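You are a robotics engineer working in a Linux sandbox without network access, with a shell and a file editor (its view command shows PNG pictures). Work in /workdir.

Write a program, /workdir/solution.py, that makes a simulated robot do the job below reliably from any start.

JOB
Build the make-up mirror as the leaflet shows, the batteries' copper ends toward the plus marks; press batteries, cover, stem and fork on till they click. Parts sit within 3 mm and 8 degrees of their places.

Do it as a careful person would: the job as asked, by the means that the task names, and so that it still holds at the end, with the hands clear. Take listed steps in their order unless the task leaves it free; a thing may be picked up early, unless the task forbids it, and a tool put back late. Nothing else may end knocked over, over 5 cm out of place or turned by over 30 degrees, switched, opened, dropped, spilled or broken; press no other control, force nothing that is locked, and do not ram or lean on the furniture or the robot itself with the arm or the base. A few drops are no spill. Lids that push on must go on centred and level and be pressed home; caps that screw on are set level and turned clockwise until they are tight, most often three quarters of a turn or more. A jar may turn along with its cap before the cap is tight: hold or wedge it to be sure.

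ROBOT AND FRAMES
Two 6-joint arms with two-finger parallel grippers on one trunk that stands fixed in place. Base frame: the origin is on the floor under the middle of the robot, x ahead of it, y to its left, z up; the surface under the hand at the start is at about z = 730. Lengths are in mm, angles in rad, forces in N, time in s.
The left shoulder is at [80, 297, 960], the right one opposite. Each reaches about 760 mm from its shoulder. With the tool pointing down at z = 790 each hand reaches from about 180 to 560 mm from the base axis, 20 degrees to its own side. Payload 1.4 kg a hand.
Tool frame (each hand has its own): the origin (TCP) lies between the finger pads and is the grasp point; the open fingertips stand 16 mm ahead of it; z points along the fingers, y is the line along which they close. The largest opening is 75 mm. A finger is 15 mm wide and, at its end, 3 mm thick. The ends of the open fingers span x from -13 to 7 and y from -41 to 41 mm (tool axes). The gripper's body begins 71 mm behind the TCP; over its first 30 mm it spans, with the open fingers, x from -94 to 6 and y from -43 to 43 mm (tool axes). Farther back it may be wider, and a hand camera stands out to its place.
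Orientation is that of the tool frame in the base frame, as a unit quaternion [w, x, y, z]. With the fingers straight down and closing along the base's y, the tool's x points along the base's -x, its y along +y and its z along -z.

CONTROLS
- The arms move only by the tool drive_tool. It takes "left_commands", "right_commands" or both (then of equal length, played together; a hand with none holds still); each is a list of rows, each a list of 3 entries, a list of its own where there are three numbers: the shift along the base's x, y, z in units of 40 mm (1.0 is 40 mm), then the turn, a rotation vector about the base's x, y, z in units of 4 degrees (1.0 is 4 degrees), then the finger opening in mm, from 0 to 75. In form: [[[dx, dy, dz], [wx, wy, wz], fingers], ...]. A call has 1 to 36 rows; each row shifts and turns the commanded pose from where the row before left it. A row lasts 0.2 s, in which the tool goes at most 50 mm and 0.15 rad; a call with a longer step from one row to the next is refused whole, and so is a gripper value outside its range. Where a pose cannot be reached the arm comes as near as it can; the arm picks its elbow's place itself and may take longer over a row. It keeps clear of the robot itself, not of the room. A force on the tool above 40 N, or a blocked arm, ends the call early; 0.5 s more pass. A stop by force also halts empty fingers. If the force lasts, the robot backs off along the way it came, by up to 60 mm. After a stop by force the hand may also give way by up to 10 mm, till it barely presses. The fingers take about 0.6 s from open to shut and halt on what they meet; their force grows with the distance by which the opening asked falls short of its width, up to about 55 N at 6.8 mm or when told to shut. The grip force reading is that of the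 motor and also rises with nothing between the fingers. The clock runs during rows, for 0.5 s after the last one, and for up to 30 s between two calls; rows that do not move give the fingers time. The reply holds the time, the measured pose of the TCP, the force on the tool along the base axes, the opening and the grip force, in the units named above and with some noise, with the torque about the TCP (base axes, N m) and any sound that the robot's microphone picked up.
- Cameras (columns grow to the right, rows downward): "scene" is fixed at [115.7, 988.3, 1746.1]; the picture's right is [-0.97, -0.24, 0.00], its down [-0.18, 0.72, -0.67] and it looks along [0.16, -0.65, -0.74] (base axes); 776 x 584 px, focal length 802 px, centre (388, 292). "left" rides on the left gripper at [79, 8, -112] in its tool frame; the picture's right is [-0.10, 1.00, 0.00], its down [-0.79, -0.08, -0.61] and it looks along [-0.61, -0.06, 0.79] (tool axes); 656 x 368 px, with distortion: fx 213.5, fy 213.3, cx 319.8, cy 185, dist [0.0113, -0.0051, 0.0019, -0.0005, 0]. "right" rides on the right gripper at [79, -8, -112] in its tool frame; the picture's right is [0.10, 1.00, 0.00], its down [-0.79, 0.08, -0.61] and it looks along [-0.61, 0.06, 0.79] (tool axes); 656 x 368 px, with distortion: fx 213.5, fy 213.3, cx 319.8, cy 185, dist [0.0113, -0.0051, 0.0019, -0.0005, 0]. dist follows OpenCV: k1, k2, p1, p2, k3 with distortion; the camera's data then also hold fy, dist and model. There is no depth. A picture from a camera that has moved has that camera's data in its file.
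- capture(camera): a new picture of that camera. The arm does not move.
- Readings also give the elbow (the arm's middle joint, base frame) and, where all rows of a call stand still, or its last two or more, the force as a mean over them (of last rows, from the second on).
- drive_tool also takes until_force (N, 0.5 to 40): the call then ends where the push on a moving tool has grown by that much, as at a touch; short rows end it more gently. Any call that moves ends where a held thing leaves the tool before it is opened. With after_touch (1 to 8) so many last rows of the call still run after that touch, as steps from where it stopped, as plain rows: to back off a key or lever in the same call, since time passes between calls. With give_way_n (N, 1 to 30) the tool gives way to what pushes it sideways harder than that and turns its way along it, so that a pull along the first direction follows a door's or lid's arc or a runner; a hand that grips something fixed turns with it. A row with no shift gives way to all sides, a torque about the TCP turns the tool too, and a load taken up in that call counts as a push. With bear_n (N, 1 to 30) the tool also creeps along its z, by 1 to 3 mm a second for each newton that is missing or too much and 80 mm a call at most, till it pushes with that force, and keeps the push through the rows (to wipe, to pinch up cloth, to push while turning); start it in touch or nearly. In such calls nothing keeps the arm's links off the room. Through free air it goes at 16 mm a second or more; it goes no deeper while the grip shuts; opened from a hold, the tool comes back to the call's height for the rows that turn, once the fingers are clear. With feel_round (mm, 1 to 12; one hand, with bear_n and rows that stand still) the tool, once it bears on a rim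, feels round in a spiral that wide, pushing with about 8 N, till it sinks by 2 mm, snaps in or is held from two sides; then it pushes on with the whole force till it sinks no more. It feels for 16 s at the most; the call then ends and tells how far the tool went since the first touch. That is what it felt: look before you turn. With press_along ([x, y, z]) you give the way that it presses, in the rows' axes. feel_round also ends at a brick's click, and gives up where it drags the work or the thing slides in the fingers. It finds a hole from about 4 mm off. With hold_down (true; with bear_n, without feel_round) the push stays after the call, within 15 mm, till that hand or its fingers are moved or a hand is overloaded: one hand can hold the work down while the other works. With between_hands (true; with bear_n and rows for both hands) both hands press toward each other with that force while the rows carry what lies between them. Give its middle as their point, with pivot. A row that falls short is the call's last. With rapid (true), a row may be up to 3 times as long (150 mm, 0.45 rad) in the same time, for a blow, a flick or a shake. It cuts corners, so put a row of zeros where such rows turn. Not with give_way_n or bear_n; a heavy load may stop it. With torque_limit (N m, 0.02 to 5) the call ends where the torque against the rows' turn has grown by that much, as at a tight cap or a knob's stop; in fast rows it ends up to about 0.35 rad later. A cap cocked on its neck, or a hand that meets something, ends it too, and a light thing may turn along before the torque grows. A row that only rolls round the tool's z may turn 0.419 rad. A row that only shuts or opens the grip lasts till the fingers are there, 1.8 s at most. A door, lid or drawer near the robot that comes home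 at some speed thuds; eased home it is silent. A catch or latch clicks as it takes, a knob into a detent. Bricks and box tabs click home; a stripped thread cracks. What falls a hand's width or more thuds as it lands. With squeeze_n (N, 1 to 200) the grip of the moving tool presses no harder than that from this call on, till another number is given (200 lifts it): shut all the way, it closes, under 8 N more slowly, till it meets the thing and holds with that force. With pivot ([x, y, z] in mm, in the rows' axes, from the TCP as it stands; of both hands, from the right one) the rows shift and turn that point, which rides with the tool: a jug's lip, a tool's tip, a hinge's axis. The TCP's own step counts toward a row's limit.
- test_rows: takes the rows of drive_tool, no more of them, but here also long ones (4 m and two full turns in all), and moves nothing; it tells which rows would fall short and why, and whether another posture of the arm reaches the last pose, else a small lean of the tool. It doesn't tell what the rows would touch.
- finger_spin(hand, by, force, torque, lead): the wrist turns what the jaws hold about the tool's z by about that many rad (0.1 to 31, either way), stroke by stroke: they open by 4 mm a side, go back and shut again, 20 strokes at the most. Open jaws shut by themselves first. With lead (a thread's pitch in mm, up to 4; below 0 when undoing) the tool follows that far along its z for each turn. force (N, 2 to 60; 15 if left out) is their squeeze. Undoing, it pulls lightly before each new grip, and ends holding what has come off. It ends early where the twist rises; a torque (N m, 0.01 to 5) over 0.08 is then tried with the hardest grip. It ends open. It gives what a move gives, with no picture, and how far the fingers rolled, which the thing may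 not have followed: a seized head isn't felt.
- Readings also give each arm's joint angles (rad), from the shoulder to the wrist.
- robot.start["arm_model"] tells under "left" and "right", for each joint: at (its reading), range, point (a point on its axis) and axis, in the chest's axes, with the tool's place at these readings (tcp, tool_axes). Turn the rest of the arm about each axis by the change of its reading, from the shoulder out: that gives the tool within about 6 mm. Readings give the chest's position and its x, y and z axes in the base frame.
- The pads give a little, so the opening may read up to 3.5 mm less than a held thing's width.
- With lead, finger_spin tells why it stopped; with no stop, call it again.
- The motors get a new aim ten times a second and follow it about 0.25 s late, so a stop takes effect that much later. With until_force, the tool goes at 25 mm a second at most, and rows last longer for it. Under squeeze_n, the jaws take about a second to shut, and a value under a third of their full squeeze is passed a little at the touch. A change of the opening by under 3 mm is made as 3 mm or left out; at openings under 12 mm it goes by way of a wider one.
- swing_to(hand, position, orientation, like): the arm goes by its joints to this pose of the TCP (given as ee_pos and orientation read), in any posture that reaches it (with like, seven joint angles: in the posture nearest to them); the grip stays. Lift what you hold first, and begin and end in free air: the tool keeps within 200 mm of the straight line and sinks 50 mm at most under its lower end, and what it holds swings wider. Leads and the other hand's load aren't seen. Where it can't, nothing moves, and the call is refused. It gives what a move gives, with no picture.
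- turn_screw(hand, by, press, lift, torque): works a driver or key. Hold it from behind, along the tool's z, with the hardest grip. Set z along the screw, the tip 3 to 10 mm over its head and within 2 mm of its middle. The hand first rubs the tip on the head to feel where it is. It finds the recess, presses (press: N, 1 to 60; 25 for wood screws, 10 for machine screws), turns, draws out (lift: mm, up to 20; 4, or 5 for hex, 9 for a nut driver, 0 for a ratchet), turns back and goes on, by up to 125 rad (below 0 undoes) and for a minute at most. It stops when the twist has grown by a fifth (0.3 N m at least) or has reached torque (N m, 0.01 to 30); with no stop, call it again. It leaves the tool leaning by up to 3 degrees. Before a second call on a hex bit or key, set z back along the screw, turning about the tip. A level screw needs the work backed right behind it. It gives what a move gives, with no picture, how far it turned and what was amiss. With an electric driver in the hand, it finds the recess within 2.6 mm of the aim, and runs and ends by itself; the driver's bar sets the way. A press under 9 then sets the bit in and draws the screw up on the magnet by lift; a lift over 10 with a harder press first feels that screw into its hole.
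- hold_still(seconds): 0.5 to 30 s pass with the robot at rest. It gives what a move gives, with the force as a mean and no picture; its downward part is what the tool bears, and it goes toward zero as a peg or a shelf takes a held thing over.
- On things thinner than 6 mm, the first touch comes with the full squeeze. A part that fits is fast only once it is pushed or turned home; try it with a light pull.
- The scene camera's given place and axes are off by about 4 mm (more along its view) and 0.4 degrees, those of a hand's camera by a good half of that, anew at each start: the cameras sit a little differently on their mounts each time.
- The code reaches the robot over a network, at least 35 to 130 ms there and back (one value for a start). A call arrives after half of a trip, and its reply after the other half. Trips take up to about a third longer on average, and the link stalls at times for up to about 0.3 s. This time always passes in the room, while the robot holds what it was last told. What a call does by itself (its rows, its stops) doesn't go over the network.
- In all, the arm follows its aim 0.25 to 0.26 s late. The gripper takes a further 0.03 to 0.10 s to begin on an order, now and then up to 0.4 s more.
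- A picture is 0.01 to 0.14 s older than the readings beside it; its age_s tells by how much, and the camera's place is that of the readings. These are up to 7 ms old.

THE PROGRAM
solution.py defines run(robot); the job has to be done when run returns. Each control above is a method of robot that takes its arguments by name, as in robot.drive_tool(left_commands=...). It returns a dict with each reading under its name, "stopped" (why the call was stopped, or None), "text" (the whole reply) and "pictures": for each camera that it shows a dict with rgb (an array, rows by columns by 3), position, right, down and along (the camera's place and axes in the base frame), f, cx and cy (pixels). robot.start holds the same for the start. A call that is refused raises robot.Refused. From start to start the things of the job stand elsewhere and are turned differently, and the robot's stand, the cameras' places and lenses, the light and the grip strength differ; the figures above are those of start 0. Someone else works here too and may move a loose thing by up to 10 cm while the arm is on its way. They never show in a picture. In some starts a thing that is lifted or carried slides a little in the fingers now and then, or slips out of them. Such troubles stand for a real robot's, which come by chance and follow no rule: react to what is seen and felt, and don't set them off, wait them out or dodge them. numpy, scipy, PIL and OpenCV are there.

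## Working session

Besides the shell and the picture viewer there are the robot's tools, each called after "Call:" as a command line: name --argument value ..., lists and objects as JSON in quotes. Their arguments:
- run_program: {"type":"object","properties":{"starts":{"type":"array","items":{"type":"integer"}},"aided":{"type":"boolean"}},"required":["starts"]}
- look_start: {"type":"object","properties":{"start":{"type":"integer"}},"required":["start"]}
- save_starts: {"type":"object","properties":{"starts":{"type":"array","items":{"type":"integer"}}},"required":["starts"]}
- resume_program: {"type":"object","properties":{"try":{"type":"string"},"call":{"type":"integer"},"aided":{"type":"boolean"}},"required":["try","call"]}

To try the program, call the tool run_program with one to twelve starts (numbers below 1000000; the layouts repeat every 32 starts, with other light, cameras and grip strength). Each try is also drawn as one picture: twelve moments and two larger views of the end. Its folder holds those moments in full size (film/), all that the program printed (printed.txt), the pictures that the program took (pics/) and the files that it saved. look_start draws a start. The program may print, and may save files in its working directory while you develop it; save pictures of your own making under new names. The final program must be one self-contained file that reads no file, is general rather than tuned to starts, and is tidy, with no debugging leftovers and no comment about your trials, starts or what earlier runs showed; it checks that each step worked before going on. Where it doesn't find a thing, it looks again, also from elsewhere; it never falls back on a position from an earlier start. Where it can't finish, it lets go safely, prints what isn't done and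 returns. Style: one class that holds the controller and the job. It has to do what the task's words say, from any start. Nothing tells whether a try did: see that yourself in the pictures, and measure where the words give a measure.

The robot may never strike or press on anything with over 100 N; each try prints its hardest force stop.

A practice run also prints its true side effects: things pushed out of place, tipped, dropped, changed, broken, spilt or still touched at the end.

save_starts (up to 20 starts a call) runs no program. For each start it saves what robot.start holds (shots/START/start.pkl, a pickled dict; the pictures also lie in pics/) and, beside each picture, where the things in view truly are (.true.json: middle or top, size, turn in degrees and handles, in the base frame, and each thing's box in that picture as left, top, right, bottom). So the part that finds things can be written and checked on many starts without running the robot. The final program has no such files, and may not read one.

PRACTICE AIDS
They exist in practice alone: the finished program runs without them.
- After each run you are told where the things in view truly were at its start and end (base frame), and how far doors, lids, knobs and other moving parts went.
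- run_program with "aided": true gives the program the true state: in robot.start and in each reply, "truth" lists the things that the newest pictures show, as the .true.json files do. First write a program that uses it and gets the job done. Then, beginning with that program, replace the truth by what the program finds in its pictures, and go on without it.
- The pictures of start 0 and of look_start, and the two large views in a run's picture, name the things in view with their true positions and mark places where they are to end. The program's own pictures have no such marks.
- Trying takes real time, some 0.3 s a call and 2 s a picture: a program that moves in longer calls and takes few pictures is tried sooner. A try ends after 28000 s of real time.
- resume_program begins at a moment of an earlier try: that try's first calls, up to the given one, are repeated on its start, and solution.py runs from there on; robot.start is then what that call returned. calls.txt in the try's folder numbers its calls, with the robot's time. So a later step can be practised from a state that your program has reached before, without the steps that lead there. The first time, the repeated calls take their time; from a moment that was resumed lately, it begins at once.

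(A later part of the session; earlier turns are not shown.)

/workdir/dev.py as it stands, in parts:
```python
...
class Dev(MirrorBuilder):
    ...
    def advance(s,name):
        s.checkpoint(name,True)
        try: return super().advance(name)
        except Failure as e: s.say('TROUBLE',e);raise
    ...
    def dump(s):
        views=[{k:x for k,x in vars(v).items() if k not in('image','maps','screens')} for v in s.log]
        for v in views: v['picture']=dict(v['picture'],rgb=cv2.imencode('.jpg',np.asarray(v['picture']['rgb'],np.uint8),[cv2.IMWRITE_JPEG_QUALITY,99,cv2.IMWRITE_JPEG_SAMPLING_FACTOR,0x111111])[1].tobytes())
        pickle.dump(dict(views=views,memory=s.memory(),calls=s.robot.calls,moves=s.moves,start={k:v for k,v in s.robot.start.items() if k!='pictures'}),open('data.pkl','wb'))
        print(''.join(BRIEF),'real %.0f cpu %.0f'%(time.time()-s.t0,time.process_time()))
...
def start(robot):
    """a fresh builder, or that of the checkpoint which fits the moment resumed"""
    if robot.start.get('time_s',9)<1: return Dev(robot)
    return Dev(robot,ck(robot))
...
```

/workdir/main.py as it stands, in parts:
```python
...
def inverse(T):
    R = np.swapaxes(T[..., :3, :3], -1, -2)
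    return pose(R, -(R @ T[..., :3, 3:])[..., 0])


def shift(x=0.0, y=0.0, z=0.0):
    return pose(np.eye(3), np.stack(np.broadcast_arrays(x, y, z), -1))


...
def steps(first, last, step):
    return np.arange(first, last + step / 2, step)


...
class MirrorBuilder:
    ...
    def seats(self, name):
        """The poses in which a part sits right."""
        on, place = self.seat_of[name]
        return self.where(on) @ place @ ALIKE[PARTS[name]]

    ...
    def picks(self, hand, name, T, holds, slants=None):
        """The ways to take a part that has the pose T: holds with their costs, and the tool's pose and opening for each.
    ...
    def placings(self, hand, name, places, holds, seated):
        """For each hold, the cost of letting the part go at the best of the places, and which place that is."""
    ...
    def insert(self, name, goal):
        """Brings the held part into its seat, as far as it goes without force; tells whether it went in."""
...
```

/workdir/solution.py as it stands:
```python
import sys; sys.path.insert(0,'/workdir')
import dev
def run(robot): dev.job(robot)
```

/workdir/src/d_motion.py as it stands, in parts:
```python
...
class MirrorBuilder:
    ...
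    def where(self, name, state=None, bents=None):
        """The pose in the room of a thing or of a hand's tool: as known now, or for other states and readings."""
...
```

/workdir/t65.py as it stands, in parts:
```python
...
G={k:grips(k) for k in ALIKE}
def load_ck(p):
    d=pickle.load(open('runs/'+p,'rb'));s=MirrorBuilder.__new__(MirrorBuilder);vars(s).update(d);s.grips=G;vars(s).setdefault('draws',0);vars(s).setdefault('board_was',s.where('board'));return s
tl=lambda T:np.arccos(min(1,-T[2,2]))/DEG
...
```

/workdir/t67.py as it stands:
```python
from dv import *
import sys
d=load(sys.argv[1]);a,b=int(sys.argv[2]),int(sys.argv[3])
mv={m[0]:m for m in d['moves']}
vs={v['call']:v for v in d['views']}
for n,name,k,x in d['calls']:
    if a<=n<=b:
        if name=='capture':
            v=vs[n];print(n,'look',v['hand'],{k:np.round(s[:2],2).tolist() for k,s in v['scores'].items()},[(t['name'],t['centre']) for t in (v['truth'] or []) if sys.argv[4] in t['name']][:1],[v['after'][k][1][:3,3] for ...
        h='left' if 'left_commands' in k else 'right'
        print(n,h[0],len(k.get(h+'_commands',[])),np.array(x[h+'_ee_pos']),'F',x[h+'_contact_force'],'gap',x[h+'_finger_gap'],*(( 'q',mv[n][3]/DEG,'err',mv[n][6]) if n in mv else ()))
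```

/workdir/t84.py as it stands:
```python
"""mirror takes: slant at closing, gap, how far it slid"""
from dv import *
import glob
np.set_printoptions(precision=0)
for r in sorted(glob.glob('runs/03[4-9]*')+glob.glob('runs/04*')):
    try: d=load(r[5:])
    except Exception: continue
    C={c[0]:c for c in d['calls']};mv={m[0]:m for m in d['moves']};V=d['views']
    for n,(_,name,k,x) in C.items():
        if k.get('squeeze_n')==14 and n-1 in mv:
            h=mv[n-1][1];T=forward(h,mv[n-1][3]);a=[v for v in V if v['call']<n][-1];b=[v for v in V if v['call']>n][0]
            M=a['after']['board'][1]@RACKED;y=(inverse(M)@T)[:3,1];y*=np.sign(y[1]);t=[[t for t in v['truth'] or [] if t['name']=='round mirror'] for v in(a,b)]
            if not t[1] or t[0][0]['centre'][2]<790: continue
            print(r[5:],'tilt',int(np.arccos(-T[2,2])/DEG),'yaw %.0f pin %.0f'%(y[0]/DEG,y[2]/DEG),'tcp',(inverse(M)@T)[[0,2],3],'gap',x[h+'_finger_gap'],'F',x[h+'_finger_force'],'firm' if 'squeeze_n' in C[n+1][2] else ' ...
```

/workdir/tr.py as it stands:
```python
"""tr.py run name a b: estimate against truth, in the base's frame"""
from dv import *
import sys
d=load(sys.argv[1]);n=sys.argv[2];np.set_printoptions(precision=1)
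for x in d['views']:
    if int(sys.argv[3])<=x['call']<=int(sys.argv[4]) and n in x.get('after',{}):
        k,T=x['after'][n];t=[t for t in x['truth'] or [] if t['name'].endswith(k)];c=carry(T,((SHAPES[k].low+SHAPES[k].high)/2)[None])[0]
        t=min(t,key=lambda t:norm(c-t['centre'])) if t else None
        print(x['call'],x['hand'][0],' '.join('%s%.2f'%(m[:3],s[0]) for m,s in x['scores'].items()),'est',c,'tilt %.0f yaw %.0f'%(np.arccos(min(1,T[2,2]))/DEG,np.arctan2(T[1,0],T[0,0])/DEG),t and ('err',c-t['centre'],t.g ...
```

```bash
cd /workdir && export OMP_NUM_THREADS=1 OPENBLAS_NUM_THREADS=1; sed -i "s/and n-1 in mv:/and n-1 in mv and V[-1]['call']>n:/; s/glob.glob('runs\/03\[4-9\]\*')+glob.glob('runs\/04\*')/glob.glob('runs\/'+sys.argv[1])/; s/import glob/import glob,sys/" t84.py; python t84.py '04[1-9]*'; cat > t85.py <<'E'
from t65 import *
for ck in sys.argv[1:]:
    s=load_ck(ck);s.put('leaflet','leaflet',s.where('leaflet'));print(ck)
    for sl in(((0,),(0,)),((-4.5,0,4.5),(0,)),((0,),steps(-24,24,2)),((-4.5,0,4.5),steps(-24,24,2))):
        SLANTS['mirror']=sl;p=s.picks('right','mirror',s.where('mirror'),G['mirror'],sl)
        if not len(p.holds): print('  none');continue
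        c,_=s.placings('right','mirror',s.seats('mirror'),p.holds,True)
        print('  ',len(c),[('%.1f'%c[k],int(tl(p.tools[k])),*np.rint((inverse(s.where('mirror'))@p.tools[k])[[0,2],1]/DEG).astype(int).tolist(),np.rint((p.holds[k]['pose']@shift(z=p.holds[k]['depth']))[[0,2],3]).astype(int).tolist()) for k in np.argsort(c)[:6]])
E
python t85.py 046_start180/ck_318.pkl 042_start148/ck_279.pkl 041_start120/ck_272.pkl 042_start122/ck_347.pkl 040_start112/ck_216.pkl
```

```text
041_start116 tilt 43 yaw 7 pin 7 tcp [26. 26.] gap 17.7 F 11.4 loose slid 2 mtilt 7
041_start116 tilt 49 yaw 7 pin 2 tcp [ 6. 35.] gap 14.2 F 10.0 firm slid 4 mtilt 8
041_start117 tilt 24 yaw 0 pin 4 tcp [ 0. 36.] gap 13.9 F 9.2 firm slid 2 mtilt 3
041_start118 tilt 30 yaw 0 pin -0 tcp [21. 33.] gap 13.9 F 16.1 firm slid 2 mtilt 1
041_start120 tilt 36 yaw 4 pin 4 tcp [10. 37.] gap 15.4 F 13.3 loose slid 1 mtilt 5
042_start119 tilt 24 yaw 0 pin -0 tcp [ 2. 39.] gap 14.0 F 10.1 firm slid 1 mtilt 0
042_start121 tilt 47 yaw 0 pin 5 tcp [30. 26.] gap 13.9 F 10.1 firm slid 4 mtilt 4
042_start122 tilt 60 yaw -0 pin -0 tcp [10. 40.] gap 14.0 F 17.9 firm slid 1 mtilt 1
042_start148 tilt 42 yaw 8 pin 4 tcp [13. 34.] gap 18.4 F 12.1 loose slid 19 mtilt 10
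044_start119 tilt 24 yaw 1 pin 0 tcp [ 1. 41.] gap 14.0 F 12.2 firm slid 2 mtilt 0
045_start123 tilt 24 yaw -0 pin -1 tcp [ 2. 39.] gap 14.1 F 16.4 firm slid 1 mtilt 1
045_start124 tilt 42 yaw -0 pin -1 tcp [11. 37.] gap 13.8 F 9.6 firm slid 2 mtilt 1
045_start125 tilt 18 yaw -0 pin -0 tcp [12. 36.] gap 14.0 F 10.4 firm slid 2 mtilt 1
045_start180 tilt 36 yaw 8 pin 4 tcp [22. 31.] gap 18.5 F 11.1 loose slid 16 mtilt 15
046_start180 tilt 42 yaw 8 pin 4 tcp [13. 34.] gap 19.8 F 8.9 loose slid 20 mtilt 13
046_start180/ck_318.pkl
  none
  none
   123 [('4.0', 42, 10, 0, [13, 37]), ('4.6', 42, 12, 0, [25, 28]), ('4.8', 42, 10, 0, [1, 46]), ('4.9', 42, 10, 0, [-1, 44]), ('5.0', 42, 12, 0, [17, 41]), ('5.2', 42, 12, 0, [29, 33])]
   165 [('3.3', 42, 6, 4, [13, 37]), ('3.7', 42, 8, 4, [25, 28]), ('3.9', 36, 6, 4, [22, 31]), ('4.0', 42, 4, 4, [-3, 42]), ('4.1', 42, 8, 4, [17, 41]), ('4.2', 42, 6, 4, [1, 46])]
042_start148/ck_279.pkl
  none
  none
   110 [('5.3', 41, 14, 0, [25, 28]), ('5.6', 41, 14, 0, [13, 37]), ('6.0', 47, 14, 0, [21, 39]), ('6.3', 47, 12, 0, [3, 43]), ('6.4', 47, 14, 0, [6, 46]), ('6.7', 53, 14, 0, [25, 37])]
   144 [('4.3', 42, 10, 4, [25, 28]), ('4.6', 42, 8, 4, [13, 37]), ('5.3', 48, 10, 4, [21, 39]), ('5.6', 48, 8, 4, [2, 42]), ('5.7', 42, 10, 4, [29, 33]), ('5.7', 48, 12, 4, [33, 29])]
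041_start120/ck_272.pkl
   46 [('inf', 0, 0, 0, [-30, 35]), ('inf', 0, 0, 0, [30, 35]), ('inf', 6, 0, 0, [-26, 38]), ('inf', 6, 0, 0, [34, 32]), ('inf', 11, 0, 0, [-35, 22]), ('inf', 11, 0, 0, [23, 35])]
   211 [('2.4', 30, 0, 4, [5, 39]), ('2.5', 30, 0, 4, [-11, 40]), ('2.6', 30, 0, 4, [19, 33]), ('2.8', 36, 0, 4, [-7, 41]), ('3.1', 30, 0, 4, [31, 24]), ('4.3', 36, 0, -4, [33, 20])]
   264 [('2.9', 30, 6, 0, [5, 39]), ('3.0', 30, 6, 0, [-11, 40]), ('3.2', 36, 8, 0, [9, 38]), ('3.2', 36, 6, 0, [-7, 41]), ('3.2', 30, 8, 0, [19, 33]), ('3.5', 36, 8, 0, [22, 31])]
   293 [('2.3', 30, 2, 4, [5, 39]), ('2.4', 36, 4, 4, [9, 38]), ('2.4', 30, 2, 4, [19, 33]), ('2.5', 30, 2, 4, [-11, 40]), ('2.6', 36, 2, 4, [-7, 41]), ('2.7', 36, 4, 4, [22, 31])]
042_start122/ck_347.pkl
   114 [('4.1', 60, 0, -1, [10, 41]), ('4.1', 60, 0, -1, [24, 31]), ('4.3', 54, 0, -1, [31, 22]), ('4.4', 66, 0, -1, [14, 39]), ('4.4', 60, 0, -1, [33, 19]), ('4.6', 54, 0, -1, [38, 9])]
   162 [('4.1', 60, 0, -1, [10, 41]), ('4.1', 60, 0, -1, [24, 31]), ('4.3', 54, 0, -1, [31, 22]), ('4.4', 66, 0, -1, [14, 39]), ('4.4', 60, 0, -1, [33, 19]), ('4.6', 54, 0, -1, [38, 9])]
   144 [('4.1', 60, 0, -1, [10, 41]), ('4.1', 60, 0, -1, [24, 31]), ('4.3', 54, 0, -1, [31, 22]), ('4.4', 66, 0, -1, [14, 39]), ('4.4', 60, 0, -1, [33, 19]), ('4.6', 54, 0, -1, [38, 9])]
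   174 [('4.1', 60, 0, -1, [10, 41]), ('4.1', 60, 0, -1, [24, 31]), ('4.3', 54, 0, -1, [31, 22]), ('4.4', 66, 0, -1, [14, 39]), ('4.4', 60, 0, -1, [33, 19]), ('4.6', 54, 0, -1, [38, 9])]
040_start112/ck_216.pkl
   16 [('inf', 18, 0, 0, [-38, 18]), ('inf', 18, 0, 0, [20, 37]), ('inf', 18, 0, 0, [20, 37]), ('inf', 11, 0, 0, [-35, 22]), ('inf', 11, 0, 0, [-22, 32]), ('inf', 11, 0, 0, [23, 35])]
   195 [('inf', 42, 0, 4, [-1, 46]), ('inf', 36, 0, 4, [-45, 11]), ('inf', 36, 0, 4, [-37, 25]), ('inf', 36, 0, 4, [-26, 36]), ('inf', 36, 0, 4, [-13, 43]), ('inf', 36, 0, 4, [4, 46])]
   274 [('4.4', 29, 12, 0, [5, 39]), ('4.4', 29, 8, 0, [-11, 40]), ('4.4', 36, 12, 0, [9, 38]), ('4.8', 29, 12, 0, [19, 33]), ('4.9', 36, 10, 0, [-7, 41]), ('5.1', 36, 14, 0, [22, 31])]
   299 [('3.0', 30, 4, 4, [-11, 40]), ('3.1', 30, 6, 4, [5, 39]), ('3.3', 30, 6, 4, [19, 33]), ('3.4', 36, 8, 4, [9, 38]), ('3.5', 36, 6, 4, [-7, 41]), ('3.8', 30, 8, 4, [31, 24])]
```

```bash
cd /workdir && cat > s_take.py <<'E'
import sys; sys.path.insert(0,'/workdir')
import dev,main
def run(robot):
    main.LOOSE_GRIP=49
    s=dev.start(robot)
    try: s.advance('mirror')
    except main.Failure as e: print(e)
    s.dump()
E
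cp s_take.py solution.py; echo "046_start180/ck_318.pkl" > resume.txt
```

```text
(no output)
```

Call:
resume_program --try "046_start180" --call 318 --aided true

```text
start 180: the program ran to its end; ended at 639 s after 11 calls; force stops 0; side effects: none; picture: runs/047_start180/film.png
truly, at the start (base frame, mm): earring dish middle [418.0, -321.0, 749.0], turned 60.0 degrees; round mirror middle [656.0, -228.0, 799.0], turned -86.0 degrees; battery middle [371.0, 247.0, 742.0], turned 32.0 degrees; battery middle [704.0, 161.0, 744.0], turned -166.0 degrees; battery cover middle [389.0, 69.0, 750.0], turned 164.0 degrees; mirror stem middle [688.0, -47.0, 754.0], turned 32.0 degrees; mirror fork middle [534.0, 236.0, 751.0], turned -51.0 degrees; mirror base middle [576.0, -8.0, 758.0], turned -86.0 degrees; blue work board middle [556.0, -9.0, 766.0], turned -86.0 degrees
truly, at the end (base frame, mm): earring dish middle [532.0, -89.0, 774.0], turned -48.0 degrees; round mirror middle [593.0, -252.0, 812.0], turned -96.0 degrees; battery cover middle [537.0, 38.0, 774.0], turned -93.0 degrees; mirror stem middle [534.0, -26.0, 812.0], turned -92.0 degrees; mirror fork middle [534.0, -26.0, 896.0], turned 87.0 degrees; mirror base middle [534.0, -26.0, 758.0], turned -93.0 degrees; blue work board middle [514.0, -25.0, 766.0], turned -93.0 degrees
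the mirror sticks in its rack
[329 mirror sticks in its rack] real 40 cpu 3
```

```bash
cd /workdir && export OMP_NUM_THREADS=1 OPENBLAS_NUM_THREADS=1; r=$(ls runs | tail -1); cut -c1-170 runs/$r/log.txt; python t67.py $r 318 335 'round mirror' | cut -c1-220; python tr.py $r mirror 322 335
```

```text
  318 plan mirror r w14 tilt 42 41 cost 3.6 seat
  326 upset base [ 0.4 -2.1  0.   0.   0.   0.1] 0.69
  329 TROUBLE the mirror sticks in its rack
319 r 34 [ 582.1 -306.   887.2] F [-1.3, 0.8, 1.0] gap 36.0 q [-17.01  64.73  43.66  72.26  42.91 -80.97] err [ 2.11 -0.35  3.06]
320 look right {'board': [0.74, 139.0], 'base': [0.73, 139.78], 'mirror': [0.51, 241.06]} [('round mirror', [591.0, -253.0, 799.0])] [array([ 593.01, -253.65,  799.49])]
321 r 10 [ 585.2 -277.1  855.1] F [2.1, -1.9, -1.3] gap 36.0 q [-14.03  64.45  51.6   62.44  42.9  -85.39] err [0.16 0.06 1.25]
322 look right {'board': [0.75, 124.0], 'base': [0.67, 153.78], 'mirror': [0.42, 272.5]} [('round mirror', [591.0, -253.0, 799.0])] [array([ 592.6 , -253.76,  799.45])]
323 r 6 [ 588.2 -261.2  833.9] F [-1.5, 0.4, 1.3] gap 36.0 q [-12.19  65.58  54.03  57.5   42.86 -87.98] err [-0.33  0.3  -0.9 ]
324 r 3 [ 585.3 -260.3  833.6] F [-2.7, -2.1, 2.3] gap 14.8
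325 r 9 [ 581.7 -263.2  839.3] F [2.6, 2.3, -10.8] gap 13.7 q [-11.41  65.79  50.9   61.39  39.11 -80.38] err [ -3.73   0.31 -42.19]
326 look right {'board': [0.76, 117.0], 'base': [0.69, 155.15], 'mirror': [0.66, 114.41]} [('round mirror', [586.0, -254.0, 801.0])] [array([ 589.41, -255.67,  806.42])]
327 r 6 [ 587.4 -263.6  850.5] F [1.0, -1.1, 2.2] gap 13.7 q [-12.58  65.    52.48  58.91  45.03 -81.79] err [ 1.98 -1.37 16.73]
328 r 3 [ 587.4 -263.1  850.7] F [0.0, 0.1, 1.0] gap 32.8
329 r 8 [ 577.5 -294.6  881.3] F [-0.3, -0.6, -0.7] gap 32.8 q [-16.13  64.25  47.15  68.75  45.05 -76.52] err [-0.77 -0.46 -2.81]
322 r boa0.75 bas0.67 mir0.42 est [ 592.6 -253.8  799.4] tilt 0 yaw -93 ('err', array([ 1.6, -0.8,  0.4]), 0, -93.0) gap 36.0
326 r boa0.76 bas0.69 mir0.66 est [ 589.4 -255.7  806.4] tilt 10 yaw -93 ('err', array([ 3.4, -1.7,  5.4]), 7, -93.0) gap 13.7
```

```bash
cd /workdir && ls && wc -l src/*.py main.py
```

```text
__pycache__
build.sh
cache
chk.py
ck.py
dev.py
dv.py
ed
ex1.py
ld.py
main.py
mont.py
mv.py
near.py
o1.txt
o2.txt
old
pics
px.pkl
resume.txt
runs
s_back.py
s_job.py
s_take.py
shots
solution.py
src
start0
sv.py
t1.py
t10.py
t11.py
t12.py
t13.py
t2.py
t20.py
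t21.py
t22.py
t3.py
t30.py
t31.py
t32.py
t33.py
t4.py
t40.py
t41.py
t42.py
t43.py
t44.py
t45.py
t46.py
t47.py
t48.py
t49.py
t5.py
t50.py
t51.py
t52.py
t53.py
t54.py
t55.py
t56.py
t57.py
t58.py
t59.py
t6.py
t60.py
t61.py
t62.py
t63.py
t64.py
t65.py
t66.py
t67.py
t68.py
t69.py
t7.py
t70.py
t71.py
t72.py
t73.py
t74.py
t75.py
t76.py
t77.py
t78.py
t79.py
t8.py
t80.py
t81.py
t82.py
t83.py
t84.py
t85.py
t9.py
tab.py
top.py
tr.py
truth.pkl
v
zoom.py
   208 src/a_geo.py
   291 src/b_shapes.py
   365 src/c_vision.py
   379 src/d_motion.py
   233 src/e_look.py
   173 src/f_plan.py
   308 src/g_hand.py
    67 src/h_job.py
  2024 main.py
  4048 total
```

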